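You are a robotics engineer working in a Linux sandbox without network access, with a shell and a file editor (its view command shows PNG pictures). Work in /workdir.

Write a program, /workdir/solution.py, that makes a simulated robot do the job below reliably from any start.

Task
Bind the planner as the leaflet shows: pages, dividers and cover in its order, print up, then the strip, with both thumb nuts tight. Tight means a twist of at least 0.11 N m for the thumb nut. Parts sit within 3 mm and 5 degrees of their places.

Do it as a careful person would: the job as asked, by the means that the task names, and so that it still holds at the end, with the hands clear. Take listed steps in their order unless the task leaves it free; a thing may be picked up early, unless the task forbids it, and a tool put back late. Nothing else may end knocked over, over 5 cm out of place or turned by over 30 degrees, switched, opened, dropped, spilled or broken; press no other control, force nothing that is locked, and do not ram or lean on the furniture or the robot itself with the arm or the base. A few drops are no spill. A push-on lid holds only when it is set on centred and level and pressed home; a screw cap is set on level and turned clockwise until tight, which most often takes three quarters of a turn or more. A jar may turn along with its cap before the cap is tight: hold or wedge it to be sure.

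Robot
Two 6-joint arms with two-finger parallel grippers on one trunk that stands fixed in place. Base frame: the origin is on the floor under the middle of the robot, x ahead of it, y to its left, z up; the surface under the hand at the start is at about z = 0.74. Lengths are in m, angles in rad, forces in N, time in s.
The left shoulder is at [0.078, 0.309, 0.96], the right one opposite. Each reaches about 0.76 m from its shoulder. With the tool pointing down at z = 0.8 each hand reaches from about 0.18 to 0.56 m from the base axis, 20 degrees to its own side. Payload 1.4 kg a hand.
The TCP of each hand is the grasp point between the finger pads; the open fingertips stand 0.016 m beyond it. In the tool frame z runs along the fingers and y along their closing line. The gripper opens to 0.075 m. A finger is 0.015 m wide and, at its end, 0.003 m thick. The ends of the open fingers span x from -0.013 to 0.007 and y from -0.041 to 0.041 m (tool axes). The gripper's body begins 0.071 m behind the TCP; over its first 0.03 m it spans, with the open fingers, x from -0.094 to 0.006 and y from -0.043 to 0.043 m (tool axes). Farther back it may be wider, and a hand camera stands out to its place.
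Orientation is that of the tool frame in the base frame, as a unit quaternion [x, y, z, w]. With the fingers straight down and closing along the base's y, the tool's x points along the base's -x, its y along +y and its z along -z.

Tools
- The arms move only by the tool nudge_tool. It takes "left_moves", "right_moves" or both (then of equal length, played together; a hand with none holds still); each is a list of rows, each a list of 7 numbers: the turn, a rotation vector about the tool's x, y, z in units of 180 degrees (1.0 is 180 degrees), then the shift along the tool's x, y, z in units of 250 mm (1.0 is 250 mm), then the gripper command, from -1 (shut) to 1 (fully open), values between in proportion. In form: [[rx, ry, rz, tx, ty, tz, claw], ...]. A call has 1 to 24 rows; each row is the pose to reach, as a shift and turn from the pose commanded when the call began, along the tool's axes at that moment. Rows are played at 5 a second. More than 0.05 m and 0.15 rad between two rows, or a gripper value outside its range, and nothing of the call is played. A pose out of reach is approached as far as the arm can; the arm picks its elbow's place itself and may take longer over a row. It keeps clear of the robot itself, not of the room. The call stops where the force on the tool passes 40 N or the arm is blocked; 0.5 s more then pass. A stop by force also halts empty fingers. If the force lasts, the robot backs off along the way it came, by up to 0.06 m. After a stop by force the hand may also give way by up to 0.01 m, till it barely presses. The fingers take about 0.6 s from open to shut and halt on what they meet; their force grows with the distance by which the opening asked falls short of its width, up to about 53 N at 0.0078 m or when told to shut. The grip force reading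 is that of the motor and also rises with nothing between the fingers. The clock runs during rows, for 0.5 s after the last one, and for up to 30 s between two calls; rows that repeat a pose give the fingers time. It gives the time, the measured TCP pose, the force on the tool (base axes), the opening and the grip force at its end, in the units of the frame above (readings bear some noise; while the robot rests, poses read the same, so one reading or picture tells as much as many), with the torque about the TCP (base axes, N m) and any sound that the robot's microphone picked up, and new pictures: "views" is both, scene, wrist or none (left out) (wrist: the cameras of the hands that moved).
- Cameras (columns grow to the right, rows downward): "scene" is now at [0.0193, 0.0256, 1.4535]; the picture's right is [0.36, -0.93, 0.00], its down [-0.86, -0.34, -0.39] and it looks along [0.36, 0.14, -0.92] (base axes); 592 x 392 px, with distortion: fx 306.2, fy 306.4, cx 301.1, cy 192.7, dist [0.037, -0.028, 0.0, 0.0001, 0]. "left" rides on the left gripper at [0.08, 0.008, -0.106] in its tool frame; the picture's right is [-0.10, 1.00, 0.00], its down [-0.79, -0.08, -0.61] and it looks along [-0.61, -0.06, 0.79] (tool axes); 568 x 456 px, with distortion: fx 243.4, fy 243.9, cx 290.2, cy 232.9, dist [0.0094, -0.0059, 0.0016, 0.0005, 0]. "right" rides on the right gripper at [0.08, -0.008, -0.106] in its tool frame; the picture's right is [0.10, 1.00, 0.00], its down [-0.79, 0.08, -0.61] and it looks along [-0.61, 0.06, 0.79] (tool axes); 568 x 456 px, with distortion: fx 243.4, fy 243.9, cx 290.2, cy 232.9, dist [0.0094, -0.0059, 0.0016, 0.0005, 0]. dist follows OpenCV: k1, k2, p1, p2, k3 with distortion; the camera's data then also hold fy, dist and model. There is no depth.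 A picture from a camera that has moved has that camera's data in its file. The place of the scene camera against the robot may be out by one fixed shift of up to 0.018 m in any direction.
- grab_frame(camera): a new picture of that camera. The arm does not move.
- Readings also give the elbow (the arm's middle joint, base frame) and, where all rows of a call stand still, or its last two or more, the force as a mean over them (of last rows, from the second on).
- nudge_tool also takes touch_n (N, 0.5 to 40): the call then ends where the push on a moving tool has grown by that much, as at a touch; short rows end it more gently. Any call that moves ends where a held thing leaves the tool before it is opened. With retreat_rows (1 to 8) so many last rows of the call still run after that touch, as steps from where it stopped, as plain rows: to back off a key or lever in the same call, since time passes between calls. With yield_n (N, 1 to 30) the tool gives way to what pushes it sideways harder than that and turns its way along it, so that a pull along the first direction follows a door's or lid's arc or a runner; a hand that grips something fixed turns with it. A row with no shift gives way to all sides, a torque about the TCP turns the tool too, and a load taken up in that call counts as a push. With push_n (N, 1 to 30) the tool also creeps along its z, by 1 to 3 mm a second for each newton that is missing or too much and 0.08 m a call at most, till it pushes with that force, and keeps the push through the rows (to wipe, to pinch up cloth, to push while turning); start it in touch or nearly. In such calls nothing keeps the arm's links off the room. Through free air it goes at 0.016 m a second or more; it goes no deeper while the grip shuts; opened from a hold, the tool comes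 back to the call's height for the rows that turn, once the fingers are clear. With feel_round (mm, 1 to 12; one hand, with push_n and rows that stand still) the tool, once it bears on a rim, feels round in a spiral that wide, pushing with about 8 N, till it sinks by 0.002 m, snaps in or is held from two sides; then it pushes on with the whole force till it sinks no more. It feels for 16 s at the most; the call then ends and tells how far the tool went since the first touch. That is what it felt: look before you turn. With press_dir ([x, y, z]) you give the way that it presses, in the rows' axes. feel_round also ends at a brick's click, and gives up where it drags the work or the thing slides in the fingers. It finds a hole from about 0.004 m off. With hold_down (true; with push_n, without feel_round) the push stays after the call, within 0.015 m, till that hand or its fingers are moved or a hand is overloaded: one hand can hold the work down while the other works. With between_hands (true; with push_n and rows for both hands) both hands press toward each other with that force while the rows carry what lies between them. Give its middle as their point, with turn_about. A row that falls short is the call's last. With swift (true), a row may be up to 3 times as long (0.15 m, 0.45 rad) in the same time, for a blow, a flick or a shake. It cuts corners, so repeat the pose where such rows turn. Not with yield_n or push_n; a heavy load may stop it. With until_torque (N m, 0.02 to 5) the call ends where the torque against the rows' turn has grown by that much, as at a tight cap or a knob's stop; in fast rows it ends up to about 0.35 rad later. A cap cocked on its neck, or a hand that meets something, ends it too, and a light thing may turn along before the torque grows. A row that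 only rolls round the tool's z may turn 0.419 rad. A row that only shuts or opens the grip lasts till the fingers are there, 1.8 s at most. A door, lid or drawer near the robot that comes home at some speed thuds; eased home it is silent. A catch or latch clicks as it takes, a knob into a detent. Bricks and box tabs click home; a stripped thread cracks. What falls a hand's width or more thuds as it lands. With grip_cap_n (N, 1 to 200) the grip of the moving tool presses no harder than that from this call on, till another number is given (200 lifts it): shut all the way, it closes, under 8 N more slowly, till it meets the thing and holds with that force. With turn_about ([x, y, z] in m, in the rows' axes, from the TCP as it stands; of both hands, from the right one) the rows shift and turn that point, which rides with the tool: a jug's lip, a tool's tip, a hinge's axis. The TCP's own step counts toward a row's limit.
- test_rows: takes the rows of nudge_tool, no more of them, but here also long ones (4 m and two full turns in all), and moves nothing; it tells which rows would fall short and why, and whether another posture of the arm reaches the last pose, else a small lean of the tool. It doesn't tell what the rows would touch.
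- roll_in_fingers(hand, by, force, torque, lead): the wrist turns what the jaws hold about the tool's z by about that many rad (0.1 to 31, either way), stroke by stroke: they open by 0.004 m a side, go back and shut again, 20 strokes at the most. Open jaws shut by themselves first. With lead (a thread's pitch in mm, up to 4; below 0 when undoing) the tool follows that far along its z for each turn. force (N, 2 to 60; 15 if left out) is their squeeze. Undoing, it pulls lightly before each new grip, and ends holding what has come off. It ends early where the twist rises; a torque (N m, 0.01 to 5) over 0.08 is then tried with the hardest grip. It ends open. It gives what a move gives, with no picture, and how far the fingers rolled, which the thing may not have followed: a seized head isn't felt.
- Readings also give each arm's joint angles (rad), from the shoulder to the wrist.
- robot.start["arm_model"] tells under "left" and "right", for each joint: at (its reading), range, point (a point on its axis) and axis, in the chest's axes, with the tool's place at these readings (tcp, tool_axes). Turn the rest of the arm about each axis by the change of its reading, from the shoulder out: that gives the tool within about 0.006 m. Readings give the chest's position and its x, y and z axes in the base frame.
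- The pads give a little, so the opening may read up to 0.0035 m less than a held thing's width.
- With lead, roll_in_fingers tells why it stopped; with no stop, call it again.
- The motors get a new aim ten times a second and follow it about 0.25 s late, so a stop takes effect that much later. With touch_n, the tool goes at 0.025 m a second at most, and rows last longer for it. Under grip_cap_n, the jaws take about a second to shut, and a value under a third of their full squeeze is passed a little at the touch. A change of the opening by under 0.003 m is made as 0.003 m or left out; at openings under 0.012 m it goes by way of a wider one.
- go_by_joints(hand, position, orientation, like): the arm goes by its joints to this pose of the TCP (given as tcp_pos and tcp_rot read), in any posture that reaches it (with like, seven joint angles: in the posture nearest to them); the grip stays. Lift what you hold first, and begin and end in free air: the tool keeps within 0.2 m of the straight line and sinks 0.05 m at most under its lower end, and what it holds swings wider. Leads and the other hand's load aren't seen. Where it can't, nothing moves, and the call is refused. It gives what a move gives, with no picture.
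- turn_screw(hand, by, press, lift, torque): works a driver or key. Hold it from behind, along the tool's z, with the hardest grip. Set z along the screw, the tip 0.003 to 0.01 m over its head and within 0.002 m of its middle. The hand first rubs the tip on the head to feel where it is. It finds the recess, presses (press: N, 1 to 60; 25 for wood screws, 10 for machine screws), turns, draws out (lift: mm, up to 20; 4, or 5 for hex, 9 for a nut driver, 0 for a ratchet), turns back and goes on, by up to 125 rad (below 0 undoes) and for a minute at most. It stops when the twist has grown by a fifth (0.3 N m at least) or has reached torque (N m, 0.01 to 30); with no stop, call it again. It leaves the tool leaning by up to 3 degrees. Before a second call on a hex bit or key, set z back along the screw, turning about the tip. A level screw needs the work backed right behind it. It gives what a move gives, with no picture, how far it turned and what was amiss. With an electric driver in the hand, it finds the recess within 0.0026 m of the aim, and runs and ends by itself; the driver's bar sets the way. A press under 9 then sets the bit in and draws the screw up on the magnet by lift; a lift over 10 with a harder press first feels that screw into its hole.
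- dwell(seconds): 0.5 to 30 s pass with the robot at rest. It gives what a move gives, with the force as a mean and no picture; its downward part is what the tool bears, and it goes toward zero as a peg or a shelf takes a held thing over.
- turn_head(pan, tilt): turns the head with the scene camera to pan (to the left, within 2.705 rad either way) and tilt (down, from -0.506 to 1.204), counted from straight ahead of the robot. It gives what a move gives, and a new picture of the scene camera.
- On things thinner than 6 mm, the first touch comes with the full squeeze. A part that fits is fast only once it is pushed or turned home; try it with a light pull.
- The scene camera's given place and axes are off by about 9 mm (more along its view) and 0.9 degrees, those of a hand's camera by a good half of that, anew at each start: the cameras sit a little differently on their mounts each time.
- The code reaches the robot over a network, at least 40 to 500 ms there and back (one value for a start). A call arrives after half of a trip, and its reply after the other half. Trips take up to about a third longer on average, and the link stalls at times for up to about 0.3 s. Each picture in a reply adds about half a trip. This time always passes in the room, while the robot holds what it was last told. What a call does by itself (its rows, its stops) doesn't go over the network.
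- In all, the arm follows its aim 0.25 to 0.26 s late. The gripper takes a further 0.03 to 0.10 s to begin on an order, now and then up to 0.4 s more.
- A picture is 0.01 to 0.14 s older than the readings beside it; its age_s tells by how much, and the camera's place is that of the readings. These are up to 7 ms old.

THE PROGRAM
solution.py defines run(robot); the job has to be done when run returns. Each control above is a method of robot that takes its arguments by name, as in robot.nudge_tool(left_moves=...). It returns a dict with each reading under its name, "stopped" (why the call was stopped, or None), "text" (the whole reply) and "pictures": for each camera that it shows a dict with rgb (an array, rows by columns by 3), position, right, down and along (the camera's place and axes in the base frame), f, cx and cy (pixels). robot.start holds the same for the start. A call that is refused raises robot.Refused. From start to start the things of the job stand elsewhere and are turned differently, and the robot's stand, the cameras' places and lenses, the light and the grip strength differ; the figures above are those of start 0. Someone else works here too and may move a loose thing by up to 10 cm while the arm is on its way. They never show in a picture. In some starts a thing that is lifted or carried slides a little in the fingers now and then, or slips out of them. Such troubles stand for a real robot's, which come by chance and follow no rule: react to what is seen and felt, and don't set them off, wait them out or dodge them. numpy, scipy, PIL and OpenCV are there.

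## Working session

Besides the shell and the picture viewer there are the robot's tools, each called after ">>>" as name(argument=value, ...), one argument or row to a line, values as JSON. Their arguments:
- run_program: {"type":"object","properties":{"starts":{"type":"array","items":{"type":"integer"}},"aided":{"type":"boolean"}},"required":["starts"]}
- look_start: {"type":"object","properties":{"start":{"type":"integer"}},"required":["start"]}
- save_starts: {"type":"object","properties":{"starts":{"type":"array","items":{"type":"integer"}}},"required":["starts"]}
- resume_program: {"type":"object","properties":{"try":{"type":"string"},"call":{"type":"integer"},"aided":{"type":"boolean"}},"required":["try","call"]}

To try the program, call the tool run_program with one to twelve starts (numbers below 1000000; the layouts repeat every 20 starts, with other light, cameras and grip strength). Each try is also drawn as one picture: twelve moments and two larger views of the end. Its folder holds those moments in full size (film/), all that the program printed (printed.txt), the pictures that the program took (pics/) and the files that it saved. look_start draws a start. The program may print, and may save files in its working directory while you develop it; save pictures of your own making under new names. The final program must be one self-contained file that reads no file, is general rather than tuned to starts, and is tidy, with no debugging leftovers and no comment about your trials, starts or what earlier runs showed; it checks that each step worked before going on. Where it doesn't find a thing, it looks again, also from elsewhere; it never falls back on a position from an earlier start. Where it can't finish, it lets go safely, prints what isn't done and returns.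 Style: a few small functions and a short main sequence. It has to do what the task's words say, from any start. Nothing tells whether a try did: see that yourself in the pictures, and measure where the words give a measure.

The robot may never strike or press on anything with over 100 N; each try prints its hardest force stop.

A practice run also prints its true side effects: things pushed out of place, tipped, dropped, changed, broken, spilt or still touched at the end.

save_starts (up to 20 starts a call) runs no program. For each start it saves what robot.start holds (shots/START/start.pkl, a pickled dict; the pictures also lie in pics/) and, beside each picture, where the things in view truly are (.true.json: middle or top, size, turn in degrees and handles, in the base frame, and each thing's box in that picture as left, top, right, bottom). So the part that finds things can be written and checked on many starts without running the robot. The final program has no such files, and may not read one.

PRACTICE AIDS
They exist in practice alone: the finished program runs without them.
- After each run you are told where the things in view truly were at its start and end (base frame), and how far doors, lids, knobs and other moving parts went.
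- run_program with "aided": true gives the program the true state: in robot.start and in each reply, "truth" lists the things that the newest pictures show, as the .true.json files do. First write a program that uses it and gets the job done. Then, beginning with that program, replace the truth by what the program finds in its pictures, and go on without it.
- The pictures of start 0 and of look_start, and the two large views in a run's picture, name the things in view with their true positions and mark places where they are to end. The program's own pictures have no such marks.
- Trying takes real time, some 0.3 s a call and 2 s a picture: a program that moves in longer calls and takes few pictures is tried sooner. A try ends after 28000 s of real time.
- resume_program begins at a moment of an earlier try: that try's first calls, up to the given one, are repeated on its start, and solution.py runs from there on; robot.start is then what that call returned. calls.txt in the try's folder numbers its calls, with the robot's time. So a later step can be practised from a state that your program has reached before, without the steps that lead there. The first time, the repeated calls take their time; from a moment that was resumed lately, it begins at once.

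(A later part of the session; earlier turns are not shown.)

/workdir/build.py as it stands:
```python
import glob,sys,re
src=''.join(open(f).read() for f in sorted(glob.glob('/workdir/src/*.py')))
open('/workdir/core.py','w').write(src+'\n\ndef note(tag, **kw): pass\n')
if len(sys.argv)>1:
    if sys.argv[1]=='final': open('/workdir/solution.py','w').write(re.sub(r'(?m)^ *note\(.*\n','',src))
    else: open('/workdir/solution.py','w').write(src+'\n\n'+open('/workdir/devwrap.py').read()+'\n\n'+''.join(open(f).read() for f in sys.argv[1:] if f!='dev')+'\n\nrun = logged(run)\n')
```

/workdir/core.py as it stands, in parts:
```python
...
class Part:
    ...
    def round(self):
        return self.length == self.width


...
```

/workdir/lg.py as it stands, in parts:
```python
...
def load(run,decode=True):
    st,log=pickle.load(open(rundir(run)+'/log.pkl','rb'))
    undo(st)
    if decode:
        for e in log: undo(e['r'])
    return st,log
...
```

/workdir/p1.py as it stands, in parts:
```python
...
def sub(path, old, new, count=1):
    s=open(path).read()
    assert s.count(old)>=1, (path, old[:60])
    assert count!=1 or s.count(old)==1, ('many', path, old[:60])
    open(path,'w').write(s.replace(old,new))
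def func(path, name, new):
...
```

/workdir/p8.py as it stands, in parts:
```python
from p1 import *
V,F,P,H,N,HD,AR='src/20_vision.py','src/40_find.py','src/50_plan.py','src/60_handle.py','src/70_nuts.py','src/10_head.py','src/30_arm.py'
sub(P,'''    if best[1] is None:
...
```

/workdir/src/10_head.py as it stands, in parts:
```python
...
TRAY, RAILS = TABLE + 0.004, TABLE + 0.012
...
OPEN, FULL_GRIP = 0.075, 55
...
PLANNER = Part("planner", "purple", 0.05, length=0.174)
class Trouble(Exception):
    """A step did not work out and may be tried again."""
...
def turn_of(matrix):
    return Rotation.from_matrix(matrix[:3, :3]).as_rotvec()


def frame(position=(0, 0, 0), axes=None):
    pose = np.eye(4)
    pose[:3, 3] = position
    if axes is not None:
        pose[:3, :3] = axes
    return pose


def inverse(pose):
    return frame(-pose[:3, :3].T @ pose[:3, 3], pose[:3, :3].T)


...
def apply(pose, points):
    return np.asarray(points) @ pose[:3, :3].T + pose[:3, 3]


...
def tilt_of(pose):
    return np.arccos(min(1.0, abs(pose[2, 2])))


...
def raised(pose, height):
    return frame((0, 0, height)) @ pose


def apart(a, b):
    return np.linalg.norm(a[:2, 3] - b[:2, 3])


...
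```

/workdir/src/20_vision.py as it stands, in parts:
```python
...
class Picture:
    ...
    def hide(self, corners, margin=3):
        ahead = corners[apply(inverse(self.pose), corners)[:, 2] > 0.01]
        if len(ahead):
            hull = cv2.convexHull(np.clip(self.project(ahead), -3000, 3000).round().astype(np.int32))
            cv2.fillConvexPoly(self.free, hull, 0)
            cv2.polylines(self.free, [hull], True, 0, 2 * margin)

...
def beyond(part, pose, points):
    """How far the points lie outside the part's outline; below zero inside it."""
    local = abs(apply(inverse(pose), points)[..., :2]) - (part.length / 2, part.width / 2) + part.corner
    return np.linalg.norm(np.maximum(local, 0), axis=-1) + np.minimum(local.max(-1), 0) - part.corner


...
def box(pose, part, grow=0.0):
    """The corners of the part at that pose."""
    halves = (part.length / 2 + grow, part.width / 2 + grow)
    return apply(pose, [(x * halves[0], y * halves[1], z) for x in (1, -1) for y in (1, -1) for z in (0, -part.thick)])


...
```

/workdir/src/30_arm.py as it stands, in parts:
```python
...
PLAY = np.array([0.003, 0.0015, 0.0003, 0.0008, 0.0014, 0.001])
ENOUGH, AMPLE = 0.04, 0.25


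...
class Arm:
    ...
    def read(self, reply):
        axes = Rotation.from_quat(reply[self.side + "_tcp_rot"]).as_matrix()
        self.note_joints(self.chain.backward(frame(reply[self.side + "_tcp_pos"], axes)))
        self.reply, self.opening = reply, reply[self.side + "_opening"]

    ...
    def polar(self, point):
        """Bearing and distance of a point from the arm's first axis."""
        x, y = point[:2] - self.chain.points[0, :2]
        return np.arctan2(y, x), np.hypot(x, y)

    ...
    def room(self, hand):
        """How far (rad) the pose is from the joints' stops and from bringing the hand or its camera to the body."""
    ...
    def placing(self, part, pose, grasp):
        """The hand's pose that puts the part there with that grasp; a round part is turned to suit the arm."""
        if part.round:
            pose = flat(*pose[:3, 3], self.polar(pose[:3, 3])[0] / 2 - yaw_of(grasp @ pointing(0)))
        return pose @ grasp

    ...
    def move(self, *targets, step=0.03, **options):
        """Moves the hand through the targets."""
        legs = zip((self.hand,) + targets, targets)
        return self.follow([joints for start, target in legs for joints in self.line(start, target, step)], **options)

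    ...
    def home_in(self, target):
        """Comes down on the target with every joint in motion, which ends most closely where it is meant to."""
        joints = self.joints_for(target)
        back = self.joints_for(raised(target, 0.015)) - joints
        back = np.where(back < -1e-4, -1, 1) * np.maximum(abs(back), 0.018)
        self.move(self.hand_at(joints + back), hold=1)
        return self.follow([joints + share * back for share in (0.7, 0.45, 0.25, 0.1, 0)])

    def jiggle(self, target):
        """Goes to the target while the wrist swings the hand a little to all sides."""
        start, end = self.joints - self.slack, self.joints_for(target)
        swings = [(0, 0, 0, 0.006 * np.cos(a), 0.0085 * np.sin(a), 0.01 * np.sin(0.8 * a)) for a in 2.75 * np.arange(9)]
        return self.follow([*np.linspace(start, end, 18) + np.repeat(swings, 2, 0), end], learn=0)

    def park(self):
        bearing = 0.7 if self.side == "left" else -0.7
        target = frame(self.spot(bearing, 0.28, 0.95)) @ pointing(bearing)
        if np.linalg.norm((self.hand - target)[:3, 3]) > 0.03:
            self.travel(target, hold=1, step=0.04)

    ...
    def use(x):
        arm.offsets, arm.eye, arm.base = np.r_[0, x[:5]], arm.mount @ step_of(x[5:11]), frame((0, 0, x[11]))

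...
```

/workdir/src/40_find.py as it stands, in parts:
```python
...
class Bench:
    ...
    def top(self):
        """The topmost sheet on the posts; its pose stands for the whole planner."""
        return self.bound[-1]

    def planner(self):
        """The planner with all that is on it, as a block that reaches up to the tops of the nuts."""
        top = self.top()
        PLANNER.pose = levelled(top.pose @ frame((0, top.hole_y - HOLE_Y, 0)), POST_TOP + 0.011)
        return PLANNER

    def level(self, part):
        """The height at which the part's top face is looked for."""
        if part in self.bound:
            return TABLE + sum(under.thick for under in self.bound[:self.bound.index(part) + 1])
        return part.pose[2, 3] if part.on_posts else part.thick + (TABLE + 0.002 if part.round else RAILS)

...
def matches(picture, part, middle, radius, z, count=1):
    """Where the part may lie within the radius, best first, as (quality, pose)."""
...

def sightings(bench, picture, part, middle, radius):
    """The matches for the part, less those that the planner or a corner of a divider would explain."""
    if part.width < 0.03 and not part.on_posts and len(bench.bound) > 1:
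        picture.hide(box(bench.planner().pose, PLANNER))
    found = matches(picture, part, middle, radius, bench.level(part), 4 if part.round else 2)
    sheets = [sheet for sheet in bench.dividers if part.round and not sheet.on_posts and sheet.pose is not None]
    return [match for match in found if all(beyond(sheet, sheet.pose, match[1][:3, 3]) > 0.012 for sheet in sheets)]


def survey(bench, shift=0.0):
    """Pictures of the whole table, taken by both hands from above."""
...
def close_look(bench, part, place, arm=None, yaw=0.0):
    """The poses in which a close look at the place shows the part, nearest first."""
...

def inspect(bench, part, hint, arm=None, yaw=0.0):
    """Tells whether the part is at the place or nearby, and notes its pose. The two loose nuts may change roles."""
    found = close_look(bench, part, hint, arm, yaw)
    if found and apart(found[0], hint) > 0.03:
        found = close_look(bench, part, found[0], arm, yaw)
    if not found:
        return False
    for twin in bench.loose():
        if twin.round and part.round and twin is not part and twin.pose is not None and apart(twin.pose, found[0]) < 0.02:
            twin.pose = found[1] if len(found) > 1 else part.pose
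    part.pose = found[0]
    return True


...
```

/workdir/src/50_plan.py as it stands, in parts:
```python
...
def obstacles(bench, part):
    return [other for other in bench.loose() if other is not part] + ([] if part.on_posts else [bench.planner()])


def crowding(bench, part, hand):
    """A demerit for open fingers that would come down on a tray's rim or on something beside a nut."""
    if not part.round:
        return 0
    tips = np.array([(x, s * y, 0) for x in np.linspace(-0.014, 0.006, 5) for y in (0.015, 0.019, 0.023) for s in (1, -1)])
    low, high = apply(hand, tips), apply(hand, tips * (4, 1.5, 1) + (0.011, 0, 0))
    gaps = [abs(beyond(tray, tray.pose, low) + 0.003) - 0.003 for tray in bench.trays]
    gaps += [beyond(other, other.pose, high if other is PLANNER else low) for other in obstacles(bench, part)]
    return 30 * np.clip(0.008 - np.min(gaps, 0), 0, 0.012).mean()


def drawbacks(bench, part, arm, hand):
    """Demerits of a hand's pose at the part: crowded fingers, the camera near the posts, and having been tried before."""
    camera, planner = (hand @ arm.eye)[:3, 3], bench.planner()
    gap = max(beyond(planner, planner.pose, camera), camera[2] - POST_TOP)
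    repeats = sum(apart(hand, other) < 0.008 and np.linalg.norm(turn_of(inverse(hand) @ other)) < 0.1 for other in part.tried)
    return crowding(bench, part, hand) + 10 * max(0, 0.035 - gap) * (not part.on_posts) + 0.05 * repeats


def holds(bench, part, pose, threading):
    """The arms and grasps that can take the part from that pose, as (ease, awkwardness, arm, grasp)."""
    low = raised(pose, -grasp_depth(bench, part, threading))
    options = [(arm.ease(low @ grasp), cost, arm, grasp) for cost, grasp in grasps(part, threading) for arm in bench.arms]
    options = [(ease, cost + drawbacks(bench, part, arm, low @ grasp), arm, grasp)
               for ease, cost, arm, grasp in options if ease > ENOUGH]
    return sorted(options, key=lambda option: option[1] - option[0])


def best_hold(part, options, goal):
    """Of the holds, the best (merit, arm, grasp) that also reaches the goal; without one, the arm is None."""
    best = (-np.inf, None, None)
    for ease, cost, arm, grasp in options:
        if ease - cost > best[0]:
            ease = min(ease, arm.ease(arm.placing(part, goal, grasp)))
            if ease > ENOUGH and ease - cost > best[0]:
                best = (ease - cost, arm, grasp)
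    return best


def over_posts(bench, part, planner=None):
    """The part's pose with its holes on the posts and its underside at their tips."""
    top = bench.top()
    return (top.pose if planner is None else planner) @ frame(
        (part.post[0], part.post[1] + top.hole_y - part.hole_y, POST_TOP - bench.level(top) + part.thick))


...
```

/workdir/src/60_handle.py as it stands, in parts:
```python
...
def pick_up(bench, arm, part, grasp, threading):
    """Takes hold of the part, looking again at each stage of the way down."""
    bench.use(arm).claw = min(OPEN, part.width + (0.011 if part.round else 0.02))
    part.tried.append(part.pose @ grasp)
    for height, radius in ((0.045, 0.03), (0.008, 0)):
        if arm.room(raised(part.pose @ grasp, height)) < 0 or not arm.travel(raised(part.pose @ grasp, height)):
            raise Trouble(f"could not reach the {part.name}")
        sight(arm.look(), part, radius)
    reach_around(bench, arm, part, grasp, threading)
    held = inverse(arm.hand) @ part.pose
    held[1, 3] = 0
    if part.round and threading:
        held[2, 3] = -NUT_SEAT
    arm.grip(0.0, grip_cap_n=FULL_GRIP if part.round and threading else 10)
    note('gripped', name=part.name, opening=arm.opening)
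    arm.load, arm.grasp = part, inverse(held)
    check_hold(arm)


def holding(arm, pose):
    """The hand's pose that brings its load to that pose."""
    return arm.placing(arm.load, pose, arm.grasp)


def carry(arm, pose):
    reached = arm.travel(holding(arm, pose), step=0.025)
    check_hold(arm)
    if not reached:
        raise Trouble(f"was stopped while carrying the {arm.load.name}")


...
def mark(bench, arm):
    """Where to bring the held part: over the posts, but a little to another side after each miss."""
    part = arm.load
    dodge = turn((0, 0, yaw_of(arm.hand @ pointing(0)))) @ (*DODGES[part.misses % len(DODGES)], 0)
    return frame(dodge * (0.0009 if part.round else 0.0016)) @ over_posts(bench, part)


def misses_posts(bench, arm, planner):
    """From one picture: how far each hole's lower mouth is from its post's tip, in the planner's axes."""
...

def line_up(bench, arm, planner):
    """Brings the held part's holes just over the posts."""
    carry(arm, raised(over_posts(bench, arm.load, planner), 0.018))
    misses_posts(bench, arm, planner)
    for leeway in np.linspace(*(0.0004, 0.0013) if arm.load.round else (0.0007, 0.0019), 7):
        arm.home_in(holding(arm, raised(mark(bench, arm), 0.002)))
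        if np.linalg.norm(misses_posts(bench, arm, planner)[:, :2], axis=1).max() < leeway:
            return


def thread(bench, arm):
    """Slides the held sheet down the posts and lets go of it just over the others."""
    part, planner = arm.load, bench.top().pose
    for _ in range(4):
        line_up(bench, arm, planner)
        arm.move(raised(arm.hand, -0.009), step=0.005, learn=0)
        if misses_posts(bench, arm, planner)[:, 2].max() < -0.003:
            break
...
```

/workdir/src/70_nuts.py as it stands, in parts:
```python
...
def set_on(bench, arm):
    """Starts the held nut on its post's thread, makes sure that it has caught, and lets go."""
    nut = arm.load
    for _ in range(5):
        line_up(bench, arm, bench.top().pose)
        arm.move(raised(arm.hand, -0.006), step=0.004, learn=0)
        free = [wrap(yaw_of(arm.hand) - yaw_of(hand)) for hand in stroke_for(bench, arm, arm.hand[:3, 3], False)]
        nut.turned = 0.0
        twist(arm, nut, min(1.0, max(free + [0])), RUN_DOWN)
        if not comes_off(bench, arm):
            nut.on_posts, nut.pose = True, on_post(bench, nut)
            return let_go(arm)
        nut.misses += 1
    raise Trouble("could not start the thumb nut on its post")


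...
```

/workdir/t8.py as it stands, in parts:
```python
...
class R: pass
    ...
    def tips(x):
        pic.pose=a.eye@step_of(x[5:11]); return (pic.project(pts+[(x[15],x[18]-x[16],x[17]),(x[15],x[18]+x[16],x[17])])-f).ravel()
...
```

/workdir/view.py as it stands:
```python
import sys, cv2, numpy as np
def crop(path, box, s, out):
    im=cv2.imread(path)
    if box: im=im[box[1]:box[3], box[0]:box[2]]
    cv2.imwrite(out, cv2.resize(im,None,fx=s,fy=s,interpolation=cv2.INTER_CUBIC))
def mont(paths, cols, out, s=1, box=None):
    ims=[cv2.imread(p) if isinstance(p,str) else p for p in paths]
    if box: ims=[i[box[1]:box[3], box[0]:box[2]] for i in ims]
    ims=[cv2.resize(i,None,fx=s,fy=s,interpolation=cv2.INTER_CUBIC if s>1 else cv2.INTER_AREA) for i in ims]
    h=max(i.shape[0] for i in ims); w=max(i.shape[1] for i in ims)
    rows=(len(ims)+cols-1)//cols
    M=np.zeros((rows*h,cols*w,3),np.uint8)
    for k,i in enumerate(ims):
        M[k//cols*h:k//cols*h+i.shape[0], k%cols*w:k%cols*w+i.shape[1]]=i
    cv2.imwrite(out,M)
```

```bash
cd /workdir; cat > t69.py <<'EOF'
import lg,sys,numpy as np
for run in sys.argv[1:]:
    st,log=lg.load(run,False); n=0; g=None; seen=set()
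    for i,e in enumerate(log):
        if e['call']!='note':
            n+=1
            if g and not g.get('lost'):
                r=e['r']; s=g['side']
                if s+'_opening' in r and (r[s+'_opening']<g['op']-.003 or 'left the' in (r.get('stopped') or '') or 'slip' in (r.get('stopped') or '')):
                    g['lost']=1; print(run[1:3],run[-2:],n,g['name'],'calls after grip',n-g['n'],'dt %.1f'%(r['t']-g['t']),'tcp',np.round(r[s+'_tcp_pos'],3),'from',np.round(g['pos'],3),(r.get('stopped') or '')[:70])
                elif s+'_opening' in r and r[s+'_opening']>g['op']+.004: g=None
            last=e
        elif e['tag']=='gripped':
            s=[k[:-6] for k in last['kw'] if k.endswith('_moves')][0]
            g=dict(name=e['kw']['name'],op=e['kw']['opening'],side=s,n=n,t=last['r']['t'],pos=last['r'][s+'_tcp_pos'])
        elif e['tag']=='load' and (np.linalg.norm(e['kw']['slip'][:3])>.004 or np.linalg.norm(e['kw']['slip'][3:])>.1) and (run,g and g['n']) not in seen:
            seen.add((run,g and g['n'])); print('   slide',run[1:3],run[-2:],n,e['kw']['name'],n-g['n'] if g else '',np.round(e['kw']['slip']*1e3))
EOF
python3 t69.py $(ls runs | grep '^03[789]')
```

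```text
   slide 37 20 336 pink divider 3 [  1.  -0.   5. -32.  11.  14.]
   slide 37 21 296 front cover 3 [ -1.   0.   7.   4.   7. -15.]
37 23 291 front cover calls after grip 1 dt 3.0 tcp [0.613 0.405 0.817] from [0.608 0.404 0.767] stopped in row 4 (left hand): the held thing left the tool; the comman
37 29 101 green pages calls after grip 1 dt 4.6 tcp [0.369 0.272 0.828] from [0.348 0.405 0.776] stopped in row 13 (left hand): the held thing left the tool; the comma
   slide 37 29 122 green pages 2 [   1.    1.    1. -127.   34.    2.]
   slide 37 36 131 green divider 3 [  5.  -1.  -4.  17. -35.   4.]
37 36 323 pink divider calls after grip 1 dt 2.9 tcp [ 0.364 -0.083  0.826] from [ 0.361 -0.084  0.77 ] stopped in row 8 (left hand): the held thing left the tool; the comman
38 21 187 green divider calls after grip 59 dt 119.0 tcp [0.392 0.12  0.778] from [ 0.378 -0.218  0.771] stopped in row 10 (right hand): the held thing left the tool; the comm
38 21 205 green divider calls after grip 1 dt 2.9 tcp [0.425 0.139 0.818] from [0.424 0.139 0.768] stopped in row 5 (left hand): the held thing left the tool; the comman
38 21 220 green divider calls after grip 1 dt 2.3 tcp [0.431 0.141 0.818] from [0.429 0.142 0.768] stopped in row 4 (left hand): the held thing left the tool; the comman
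38 21 235 green divider calls after grip 1 dt 2.2 tcp [0.436 0.144 0.819] from [0.434 0.143 0.768] stopped in row 5 (left hand): the held thing left the tool; the comman
38 21 250 green divider calls after grip 1 dt 2.2 tcp [0.439 0.142 0.82 ] from [0.438 0.142 0.768] stopped in row 5 (left hand): the held thing left the tool; the comman
38 21 265 green divider calls after grip 1 dt 2.3 tcp [0.444 0.143 0.822] from [0.443 0.143 0.768] stopped in row 5 (left hand): the held thing left the tool; the comman
   slide 38 28 387 strip 21 [  -1.    1.    6.  -15. -122.   22.]
   slide 38 28 428 strip 17 [  0.  -1.  -4.   1.  67. -16.]
   slide 38 28 598 strip 45 [ -0.  -1.  -4.   1.  78. -19.]
   slide 38 28 641 strip 8 [ -2.   1.   4. -13. -84.  16.]
   slide 38 34 320 pink divider 3 [  2.  -0.   4. -19.  -2.  -2.]
   slide 39 21 260 green divider 51 [  -0.    1.    5.   90. -298.   27.]
39 23 80 back cover calls after grip 2 dt 8.5 tcp [0.388 0.08  0.772] from [0.475 0.058 0.762] stopped in row 7 (right hand): the held thing left the tool; the comma
   slide 39 28 168 green pages 66 [  0.  -0.  -2.  -1. 116.  -3.]
   slide 39 28 379 green pages 3 [ 0.  0. -7. -8. 15. -4.]
```

```bash
cd /workdir; cat > p9.py <<'EOF'
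from p1 import *
V,F,P,H,N,HD,AR='src/20_vision.py','src/40_find.py','src/50_plan.py','src/60_handle.py','src/70_nuts.py','src/10_head.py','src/30_arm.py'
s=open(AR).read(); a=s.index('    def jiggle'); b=s.index('    def park'); open(AR,'w').write(s[:a]+s[b:])
func(P,'drawbacks','')
func(P,'crowding','''
def claw_for(part):
    """How wide the fingers are opened to take the part."""
    return min(OPEN, part.width + (0.011 if part.round else 0.02))


@functools.cache
def hand_points(opening):
    """Points on the open fingers and under the camera, in the hand's frame."""
    fingers = [(x, side * (opening / 2 + y), -up) for up in (0, 0.005, 0.01, 0.016, 0.035, 0.055) for side in (1, -1)
               for x in np.linspace(-0.004 - 0.96 * up, 0.006, 4) for y in (0, 0.003 + 0.3 * up)]
    return np.array(fingers + [(x, y, -0.105) for x in (0.06, 0.105) for y in (-0.03, 0, 0.03)])


def crowding(bench, part, hand):
    """A demerit for an open hand that would come down on a tray's rim or on something beside the part."""
    points = apply(hand, hand_points(claw_for(part)))
    gaps = [np.maximum(abs(beyond(tray, tray.pose, points) + 0.003) - 0.003, points[:, 2] - RAILS) for tray in bench.trays]
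    gaps += [np.maximum(beyond(other, other.pose, points), points[:, 2] - other.pose[2, 3])
             for other in obstacles(bench, part) if apart(other.pose, hand) < 0.25]
    return 20 * np.clip(0.006 - np.min(gaps, 0), 0, 0.01).max() + 100 * np.clip(0.004 - np.min(gaps, 0), 0, 0.008).mean()


def repeats(part, hand):
    """How often the part has been taken like that before."""
    return sum(apart(hand, other) < 0.008 and np.linalg.norm(turn_of(inverse(hand) @ other)) < 0.1 for other in part.tried)
''')
sub(P,"cost + drawbacks(bench, part, arm, low @ grasp)","cost + crowding(bench, part, low @ grasp) + 0.05 * repeats(part, low @ grasp)")
sub(P,'''    options = [(ease, cost + crowding(bench, part, low @ grasp) + 0.05 * repeats(part, low @ grasp), arm, grasp)
''','''    options = [(ease, cost + crowding(bench, part, low @ grasp) + 0.05 * repeats(part, low @ grasp), arm, grasp)
''')
sub(P,'''            ease = min(ease, arm.ease(arm.placing(part, goal, grasp)))
''','''            hand = arm.placing(part, goal, grasp)
            ease = min(ease, arm.ease(hand), 5 * (STEADY_REACH - arm.polar(hand[:3, 3])[1]))
''')
sub(AR,"ENOUGH, AMPLE = 0.04, 0.25","ENOUGH, AMPLE = 0.04, 0.25\nSTEADY_REACH = 0.555")
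sub(H,"bench.use(arm).claw = min(OPEN, part.width + (0.011 if part.round else 0.02))","bench.use(arm).claw = claw_for(part)")
func(H,'line_up','''
def line_up(bench, arm, planner):
    """Brings the held part's holes just over the posts. Gives their height above the tips."""
    part, height = arm.load, 0.003
    carry(arm, raised(over_posts(bench, part, planner), 0.018))
    misses = misses_posts(bench, arm, planner)
    for leeway in np.linspace(*(0.0004, 0.0013) if part.round else (0.0007, 0.0019), 7):
        hand = holding(arm, raised(mark(bench, arm), height))
        if arm.room(hand) < 0 or abs(tilt_of(hand) - tilt_of(part.tried[-1])) > 0.2:
            raise Trouble(f"the {part.name} has turned in the fingers")
        arm.home_in(hand)
        misses = misses_posts(bench, arm, planner)
        if np.linalg.norm(misses[:, :2], axis=1).max() < leeway:
            break
        height += 0.002 * (misses[:, 2].min() < 0)
    return misses[:, 2].mean()
''')
sub(H,'''        line_up(bench, arm, planner)
        arm.move(raised(arm.hand, -0.009), step=0.005, learn=0)
''','''        height = line_up(bench, arm, planner)
        arm.move(raised(arm.hand, -height - 0.007), step=0.005, learn=0)
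''')
sub(N,'''        line_up(bench, arm, bench.top().pose)
        arm.move(raised(arm.hand, -0.006), step=0.004, learn=0)
''','''        height = line_up(bench, arm, bench.top().pose)
        arm.move(raised(arm.hand, -height - 0.004), step=0.004, learn=0)
''')
EOF
python3 p9.py; python3 build.py; python3 t56.py | cut -c1-120; (python3 dry.py 0 1 2 3 4 5 6 7 8 9 > o1.txt 2>&1 &); time python3 dry.py 10 11 12 13 14 15 16 17 18 19 > o2.txt 2>&1; sleep 8; cat o1.txt o2.txt | sed 's/np.float64//g'
```

```text
 0  | d  22 r0.37 r ease 0.25 crowd 0.00 pitch 0.00 n463 | d -30 r0.46 r ease 0.25 crowd 0.03 pitch 0.00 n359  nn 173 0.
 1  | d -39 r0.53 r ease 0.25 crowd 0.00 pitch 0.40 n176 | d  27 r0.39 l ease 0.25 crowd 0.00 pitch 0.00 n536  nn 183 0.
 2  | d -28 r0.52 r ease 0.25 crowd 0.08 pitch 0.15 n211 | d  13 r0.53 l ease 0.23 crowd 0.00 pitch 0.55 n196  nn 52 0.0
 3  | d  17 r0.44 r ease 0.25 crowd 0.00 pitch 0.00 n511 | d  16 r0.60 l ease 0.23 crowd 0.11 pitch 0.65 n 51  nn 191 0.
 4  | d  66 r0.49 r ease 0.25 crowd 0.00 pitch 0.00 n222 | d -15 r0.53 l ease 0.25 crowd 0.07 pitch 0.40 n118  nn 333 0.
 5  | d -34 r0.56 r ease 0.24 crowd 0.01 pitch 0.40 n117 | d -18 r0.53 r ease 0.25 crowd 0.00 pitch 0.55 n196  nn 44 0.0
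 6  | d -22 r0.60 r ease 0.20 crowd 0.00 pitch 0.55 n 72 | d -19 r0.52 l ease 0.25 crowd 0.06 pitch 0.40 n240  nn 85 0.0
 7  | d -24 r0.56 l ease 0.25 crowd 0.01 pitch 0.40 n 78 | d -14 r0.49 l ease 0.25 crowd 0.05 pitch 0.20 n227  nn 71 0.0
 8  | d -79 r0.50 r ease 0.25 crowd 0.00 pitch 0.00 n386 | d -24 r0.55 r ease 0.25 crowd 0.00 pitch 0.40 n152  nn 61 0.0
 9  | d  25 r0.36 r ease 0.25 crowd 0.12 pitch 0.00 n271 | d -41 r0.49 r ease 0.25 crowd 0.00 pitch 0.00 n290  nn 271 0.
10  | d -96 r0.42 l ease 0.25 crowd 0.00 pitch 0.00 n475 | d -27 r0.44 l ease 0.25 crowd 0.03 pitch 0.00 n308  nn 89 0.0
11  | d  20 r0.20 r ease 0.25 crowd 0.00 pitch 0.00 n145 | d-101 r0.38 r ease 0.25 crowd 0.00 pitch 0.00 n338  nn 235 0.
12  | d -45 r0.45 l ease 0.25 crowd 0.00 pitch 0.00 n391 | d -28 r0.40 l ease 0.25 crowd 0.00 pitch 0.00 n352  nn 68 0.0
13  | d  19 r0.46 l ease 0.25 crowd 0.00 pitch 0.00 n260 | d -33 r0.50 l ease 0.25 crowd 0.03 pitch 0.00 n228  nn 78 0.0
14  | d -21 r0.57 l ease 0.25 crowd 0.01 pitch 0.55 n 96 | d -35 r0.53 l ease 0.25 crowd 0.00 pitch 0.40 n181  nn 45 0.0
15  | d  29 r0.45 l ease 0.25 crowd 0.01 pitch 0.00 n481 | d -32 r0.50 r ease 0.25 crowd 0.00 pitch 0.00 n331  nn 83 0.0
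16  | d  16 r0.53 l ease 0.25 crowd 0.03 pitch 0.55 n122 | d -26 r0.60 r ease 0.25 crowd 0.00 pitch 0.55 n 72  nn 88 0.0
17  | d -78 r0.47 l ease 0.25 crowd 0.00 pitch 0.00 n475 | d -40 r0.51 l ease 0.25 crowd 0.00 pitch 0.15 n379  nn 43 0.0
18  | d -23 r0.55 r ease 0.25 crowd 0.10 pitch 0.40 n151 | d -74 r0.47 r ease 0.25 crowd 0.00 pitch 0.00 n347  nn 85 0.0
19  | d  27 r0.44 l ease 0.25 crowd 0.00 pitch 0.00 n518 | d -39 r0.50 r ease 0.25 crowd 0.00 pitch 0.00 n251  nn 156 0.
 0 l.25>r.25>W(.28 .15 -45) l.25 r.24 l.24 l.25 l.25 r.25 l.25 r.24 l.25>l.25 [29, 11] r.25>l.25 [35, 11] 
 1 l.25>l.25>W(.38 .12 15) l.25 r.25 l.25 l.25 l.25 r.25 l.09 r.06 l.25>l.25 [35, 11] l.25>l.25 [35, 11] 
 2 l.25>W(.34 .07 30) l.23 r.25 l.25 l.25 l.25 r.25 l.25 r.25 r.25>l.25 [35, 11] l.23>l.25 [35, 11] 
 3 r.25>W(.42 .07 0) l.25 r.25 l.25 r.25 l.25 r.25 RAKE[(-.08), (-.08), (.21), .25]RAKE[(-.08), (.13), .25, .25]l.15 r.25>r.24 l.25>l.25 [35, 11] l.24>l.18 [35, 11] 
 4 l.25>l.25>W(.43 .27 0) l.25 l.25 l.25 l.25 l.25 l.25 l.06>l.07 l.23>l.25 r.25>l.25 [35, 11] l.25>l.25 [35, 11] 
 5 l.25>W(.36 .10 0) l.25 r.25 l.25 l.25 l.25 r.25 l.24 r.18 l.25>l.25 [35, 11] l.25>l.25 [35, 11] 
 6 l.25>l.25>W(.37 .13 0) l.25 r.20 l.25 l.25 l.25 l.25 l.11 r.25>l.25 l.19>l.25 [35, 11] l.25>l.25 [35, 11] 
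 7 l.25>l.25>W(.38 .24 0) l.25 l.25 l.25 l.25 l.25 l.25 l.25>l.25 l.24>l.25 l.25>l.25 [35, 11] l.25>l.25 [35, 11] 
 8 l.25>W(.32 .21 -120) l.25 l.16 l.25 l.25 l.25 l.25 l.25 r.05 r.25>l.25 [35, 11] l.25>l.25 [35, 11] 
10 W(.39 .31 80) l.25 l.25 l.25 l.25 l.25 l.25 l.25 l.25 l.25>l.25 [35, 11] l.25>l.25 [35, 11] 
11 l.25>W(.30 .09 -45) l.25 r.25 l.25 l.25 l.25 r.25 l.25 r.25 r.25>l.25 [34, 11] r.25>l.25 [35, 11] 
12 l.25>W(.29 .30 90) l.25 l.19 l.25 l.25 l.25 l.25 l.25 l.25 l.25>l.25 [35, 11] l.25>l.25 [35, 11] 
13 l.25>W(.32 .31 90) l.25 l.25 l.25 l.25 l.25 l.25 l.24 l.25 l.25>l.25 [35, 11] l.25>l.25 [35, 11] 
14 W(.45 .22 -16) l.25 l.10 l.25 l.25 l.25 l.25 RAKE[(-.08), (.15), .25, .25]l.19 r.25>l.25 l.25>l.25 [35, 11] l.25>l.25 [35, 11] 
15 l.25>W(.32 .13 60) l.25 r.25 l.25 l.25 l.25 r.25 l.25 r.23 l.25>l.25 [32, 11] r.25>l.25 [35, 11] 
16 l.25>l.25>W(.36 .14 0) l.25 r.17 l.25 l.25 l.25 l.25 l.23 r.25>l.25 l.25>l.25 [35, 11] l.23>l.25 [35, 11] 
17 l.25>W(.30 .19 -120) l.25 l.14 l.25 l.25 l.25 l.25 l.25 r.23 l.25>l.25 [35, 11] l.25>l.25 [35, 11] 
18 l.25>r.25>W(.32 .10 15) l.25 r.25 l.25 l.25 l.25 r.25 l.25 r.24 r.25>r.25 [30, 11] r.25>l.25 [35, 11] 
19 r.21>W(.30 .12 -45) l.25 r.25 l.25 l.25 l.25 r.25 l.25 r.25 l.25>l.25 [34, 11] r.25>l.25 [35, 11] 
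real	4m33.722s
user	4m30.988s
sys	0m0.232s
```

```bash
cd /workdir; cat > p10.py <<'EOF'
from p1 import *
V,F,P,H,N,HD,AR='src/20_vision.py','src/40_find.py','src/50_plan.py','src/60_handle.py','src/70_nuts.py','src/10_head.py','src/30_arm.py'
sub(H," or abs(tilt_of(hand) - tilt_of(part.tried[-1])) > 0.2","")
func(F,'sightings','''
def sightings(bench, picture, part, middle, radius):
    """The matches for the part, less those that the planner, a divider's corner or the other nut would explain."""
    if part.width < 0.03 and not part.on_posts and len(bench.bound) > 1:
        picture.hide(box(bench.planner().pose, PLANNER))
    found = matches(picture, part, middle, radius, bench.level(part), 4 if part.round else 2)
    others = [other for other in bench.dividers + bench.nuts
              if part.round and other is not part and not (part.on_posts or other.on_posts or other.pose is None)]
    return [match for match in found if all(beyond(other, other.pose, match[1][:3, 3]) > 0.012 for other in others)]
''')
func(F,'inspect','''
def inspect(bench, part, hint, arm=None, yaw=0.0):
    """Tells whether the part is at the place or nearby, and notes its pose."""
    found = close_look(bench, part, hint, arm, yaw)
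    if found and apart(found[0], hint) > 0.03:
        found = close_look(bench, part, found[0], arm, yaw)
    if found:
        part.pose = found[0]
    return bool(found)
''')
EOF
python3 p10.py; python3 build.py dev; python3 -c "import solution"; cp -r src src_040
```

```text
(no output)
```

```bash
cd /workdir && ls && python3 build.py dev && wc -l solution.py src/* && python3 -c "import solution" && ls runs | tail -20
```

```text
__pycache__
an1.py
an2.py
an3.py
an4.py
an4b.py
an5.py
an6.py
att.pkl
body.pkl
bs.py
build.py
cache
cache.py
cal.pkl
cc.py
core.py
core_old.py
dev.py
devwrap.py
dry.py
ds.py
e1.py
e10.py
e11.py
e12.py
e13.py
e14.py
e15.py
e2.py
e3.py
e4.py
e5.py
e6.py
e6b.py
e7.py
e8.py
e9.py
e_state.py
kin.py
lg.py
np_.py
nutpics.pkl
nv.py
o1.txt
o2.txt
o46.txt
o54a.pkl
o54b.pkl
o59.pkl
o65.pkl
p1.py
p10.py
p2.py
p3.py
p4.py
p5.py
p6.py
p7.py
p8.py
p9.py
pics
posts.pkl
pv.py
rp.py
runs
shots
solution.py
src
src_018
src_031
src_034
src_037
src_038
src_040
st.py
start0
t1.py
t10.py
t11.py
t12.py
t13.py
t14.py
t15.py
t16.py
t17.py
t18.py
t19.py
t2.py
t20.py
t21.py
t22.py
t23.py
t24.py
t25.py
t26.py
t27.py
t28.py
t29.py
t3.py
t30.py
t31.py
t32.py
t33.py
t34.py
t35.py
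t36.py
t37.py
t38.py
t39.py
t4.py
t40.py
t41.py
t42.py
t43.py
t44.py
t45.py
t46.py
t47.py
t48.py
t49.py
t5.py
t50.py
t51.py
t52.py
t53.py
t54.py
t55.py
t56.py
t57.py
t58.py
t59.py
t6.py
t60.py
t61.py
t62.py
t63.py
t64.py
t65.py
t66.py
t67.py
t68.py
t69.py
t7.py
t8.py
t9.py
tr.py
v
view.py
vis.py
  1659 solution.py
   194 src/10_head.py
   329 src/20_vision.py
   259 src/30_arm.py
   170 src/40_find.py
   136 src/50_plan.py
   289 src/60_handle.py
   152 src/70_nuts.py
    49 src/80_main.py
  3237 total
037_start32
037_start34
037_start36
037_start39
038_start20
038_start21
038_start22
038_start23
038_start24
038_start25
038_start26
038_start28
038_start30
038_start33
038_start34
038_start39
039_start21
039_start23
039_start24
039_start28
```

```bash
cd /workdir && cat src/80_main* && cat src/70_nuts*
```

```text
# ---------------------------------------------------------------- the job

def recover(bench):
    """After a mishap: lays back what is still held and lifts the open hands."""
    for arm in bench.arms:
        if holds_load(arm):
            rise(arm)
            try:
                set_down(arm, arm.load.pose)
            except Trouble as trouble:
                print(trouble)
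        if arm.load is not None:
            arm.load.pose = levelled(arm.carried, arm.load.pose[2, 3])
        if arm.load is not None or arm.hand[2, 3] < CLEAR:
            let_go(arm)
        arm.claw = OPEN


def insist(bench, step, *parts):
    """Does the step, and starts it afresh if something goes wrong."""
    for _ in range(6):
        try:
            return step(bench, *parts)
        except Trouble as trouble:
            print(f"Trying again: {trouble}.")
            note('trouble', name=str(trouble))
            recover(bench)
    raise Missing("a step failed again and again")


def run(robot):
    bench = Bench(robot)
    try:
        take_stock(bench)
        insist(bench, settle_planner)
        for step, parts in ((bind, bench.sheets), (put_on, bench.nuts), (tighten, bench.nuts)):
            for part in parts:
                note('state', bench=bench)
                insist(bench, step, part)
    except (Missing, robot.Refused) as reason:
        print(f"Giving up: {reason}.")
        recover(bench)
    note('state', bench=bench)
    for arm in bench.arms:
        arm.park()
    undone = [part.name for part in bench.sheets if not part.on_posts] + [nut.name for nut in bench.nuts if not nut.tight]
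    print(f"Not done: {', '.join(undone)}." if undone else "The planner is bound and both thumb nuts are tight.")


# ---------------------------------------------------------------- nuts

SINK, PITCH, GRIP_DEPTH = 0.0027, 0.0008, 0.011
FREE_RUN = 2 * np.pi * (POST_TOP - SINK - TABLE - 0.040) / PITCH
RUN_DOWN, NIP_UP = dict(push_n=14, until_torque=0.1), dict(push_n=26, until_torque=0.24)


def on_post(bench, nut):
    """Where the nut sits on its post after the turns that it has had."""
    return raised(over_posts(bench, nut), -SINK - PITCH * min(nut.turned, FREE_RUN) / (2 * np.pi))


def stroke_for(bench, arm, spot, firm):
    """The hand's poses along the longest clockwise stroke in reach; in a firm one the fingertips stay over the strip."""
    def fits(hand):
        return arm.ease(hand) > ENOUGH and (not firm or abs(np.sin(yaw_of(hand) - yaw_of(bench.top().pose))) > 0.5)

    hands = [frame(spot) @ pointing(arm.polar(spot)[0] + roll) for roll in np.arange(1.7, -1.71, -0.1)]
    run = max((list(run) for fit, run in itertools.groupby(hands, fits) if fit), key=len, default=[])
    spare = max(0, len(run) - 11) // 2
    return run[spare:spare + 11] if firm else run


def twist(arm, nut, angle, effort, drag=(0, 0, 0)):
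    """Turns the held nut on, pressing the planner to the table so that it stays. Tells whether the nut resisted."""
    arm.play([arm.aim] * 5, push_n=effort["push_n"])
    start = arm.hand
    if arm.move(frame(drag) @ start @ flat(0, 0, 0, angle), hold=0, **effort):
        note('twisted', torque=arm.reply[arm.side + '_torque'][2], force=arm.reply[arm.side + '_finger_force'])
        arm.rest()
    nut.turned += (yaw_of(start) - yaw_of(arm.hand) + 1) % (2 * np.pi) - 1
    note('twist', angle=angle, turned=nut.turned, sunk=1e3 * (start - arm.hand)[2, 3], stopped=arm.stopped[:60])
    return "torque" in arm.stopped


def comes_off(bench, arm):
    """Draws the held nut a little up and across the strip. Tells whether the planner stays behind."""
    def see(*guesses):
        picture = arm.look()
        picture.hide(box(arm.carried, arm.load), 2)
        pose, share = fit_best(picture, strip, guesses, spreads(0.004, 0.004, 0.05, 0.1))
        return picture, apply(pose, (*arm.load.post, 0)), levelled(pose, strip.pose[2, 3]), share

    strip, start = bench.top(), arm.hand
    before, post, pose, _ = see(strip.pose)
    aside = raised(frame(0.012 * pose[:3, 1] * np.copysign(1, -start[:3, 0] @ pose[:3, 1])), 0.008)
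    arm.move(raised(start, 0.008), aside @ start, step=0.005, learn=0)
    after, post_now, pose, share = see(pose, aside @ pose)
    stayed, hung = (np.linalg.norm(after.project(post_now) - picture.project(post)) for picture in (after, before))
    note('pull', share=share, stayed=stayed, hung=hung)
    if share > 0.5 and stayed < hung:
        strip.pose = pose
        return True
    arm.move(raised(start, 0.004), start, step=0.005, learn=0)
    return False


def set_on(bench, arm):
    """Starts the held nut on its post's thread, makes sure that it has caught, and lets go."""
    nut = arm.load
    for _ in range(5):
        height = line_up(bench, arm, bench.top().pose)
        arm.move(raised(arm.hand, -height - 0.004), step=0.004, learn=0)
        free = [wrap(yaw_of(arm.hand) - yaw_of(hand)) for hand in stroke_for(bench, arm, arm.hand[:3, 3], False)]
        nut.turned = 0.0
        twist(arm, nut, min(1.0, max(free + [0])), RUN_DOWN)
        if not comes_off(bench, arm):
            nut.on_posts, nut.pose = True, on_post(bench, nut)
            return let_go(arm)
        nut.misses += 1
    raise Trouble("could not start the thumb nut on its post")


def sits_on_post(bench, nut):
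    """Finds the planner again, and sees whether the nut is on its post."""
    locate(bench, bench.top())
    seated = replace(nut, on_posts=True, pose=on_post(bench, nut))
    for yaw in (0.0, 0.8, -0.8):
        found = close_look(bench, seated, seated.pose, yaw=yaw)
        if found and apart(found[0], seated.pose) < 0.015:
            nut.pose = found[0]
            return True
    return False


def put_on(bench, nut):
    """Starts the nut on its post, unless it is there already."""
    nut.on_posts = (nut.on_posts or nut.misses > 0) and sits_on_post(bench, nut)
    if not nut.on_posts:
        set_on(bench, fetch(bench, nut))


def sight_nut(bench, arm, nut):
    """Measures the nut on its post, and with it the planner. Gives the angle by which that has swung clockwise."""
    def purple(pose):
        pixels = picture.project(apply(pose, cover))
        return ((sample(picture.likeness("purple"), pixels) - 0.5) * sample(picture.free, pixels)).sum()

    picture, strip = arm.look(), bench.top()
    sight(picture, nut, 0.025)
    cover = grid((0.01, 0.01), 0.5, 0.02, -strip.thick) * (0.15, 0.037, 1) - (0, 0.0275, 0)
    before, middle = yaw_of(strip.pose), frame((-nut.post[0], -nut.post[1], 0))
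    strip.pose = max((flat(*nut.pose[:2, 3], strip.pose[2, 3], yaw) @ middle for yaw in np.radians(range(360))), key=purple)
    note('strip', pose=strip.pose, swing=wrap(before - yaw_of(strip.pose)), score=purple(strip.pose))
    return wrap(before - yaw_of(strip.pose))


def plan_stroke(bench, arm, nut):
    """The hand's first pose, the angle and the effort for the nut's next stroke."""
    firm = nut.turned > FREE_RUN - 2.5
    hands = stroke_for(bench, arm, raised(nut.pose, -GRIP_DEPTH)[:3, 3], firm)
    if len(hands) < 6:
        raise Trouble("had no room to turn the thumb nut")
    return hands[0], min(0.1 * (len(hands) - 1), max(1.0, FREE_RUN - 1.5 - nut.turned)), NIP_UP if firm else RUN_DOWN


def stroke(bench, arm, nut, home):
    """Takes the nut afresh for one stroke, and steers the creeping planner back home. Tells whether it resisted."""
    start, angle, effort = plan_stroke(bench, arm, nut)
    for leeway in np.linspace(0.0022, 0.0046, 5):
        arm.home_in(frame(raised(nut.pose, -GRIP_DEPTH)[:3, 3], start[:3, :3]))
        sight(arm.look(), nut)
        miss = apply(inverse(arm.hand), nut.pose[:3, 3]) + (0, 0, GRIP_DEPTH)
        note('around', miss=miss)
        if abs(miss).max() < leeway:
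            break
    else:
        raise Trouble("could not get the fingers round the thumb nut")
    arm.grip(0.0, grip_cap_n=FULL_GRIP)
    if not spans(arm, nut):
        raise Trouble("missed the thumb nut")
    resisted = twist(arm, nut, angle, effort, np.clip(0.4 * (home - nut.pose)[:3, 3] * (1, 1, 0), -0.004, 0.004))
    let_go(arm)
    return resisted


def tighten(bench, nut):
    """Screws the nut down till it drags the pressed planner round with it, or resists again and again."""
    put_on(bench, nut)
    note('state', bench=bench)
    arm = max(bench.arms, key=lambda a: sum(len(stroke_for(bench, a, nut.pose[:3, 3], firm)) for firm in (False, True)))
    bench.use(arm).claw, home, stops = 0.045, nut.pose, 0
    for strokes in range(100):
        arm.travel(raised(plan_stroke(bench, arm, nut)[0], 0.02))
        swing, past = sight_nut(bench, arm, nut) * (strokes > 0), nut.turned - FREE_RUN
        nut.tight = swing > 0.12 and past > 1.5 or stops > 2 and past > 8
        if nut.tight or past > 45:
            return
        stops = (stops + 1) * stroke(bench, arm, nut, home)
        arm.claw = 0.045
```

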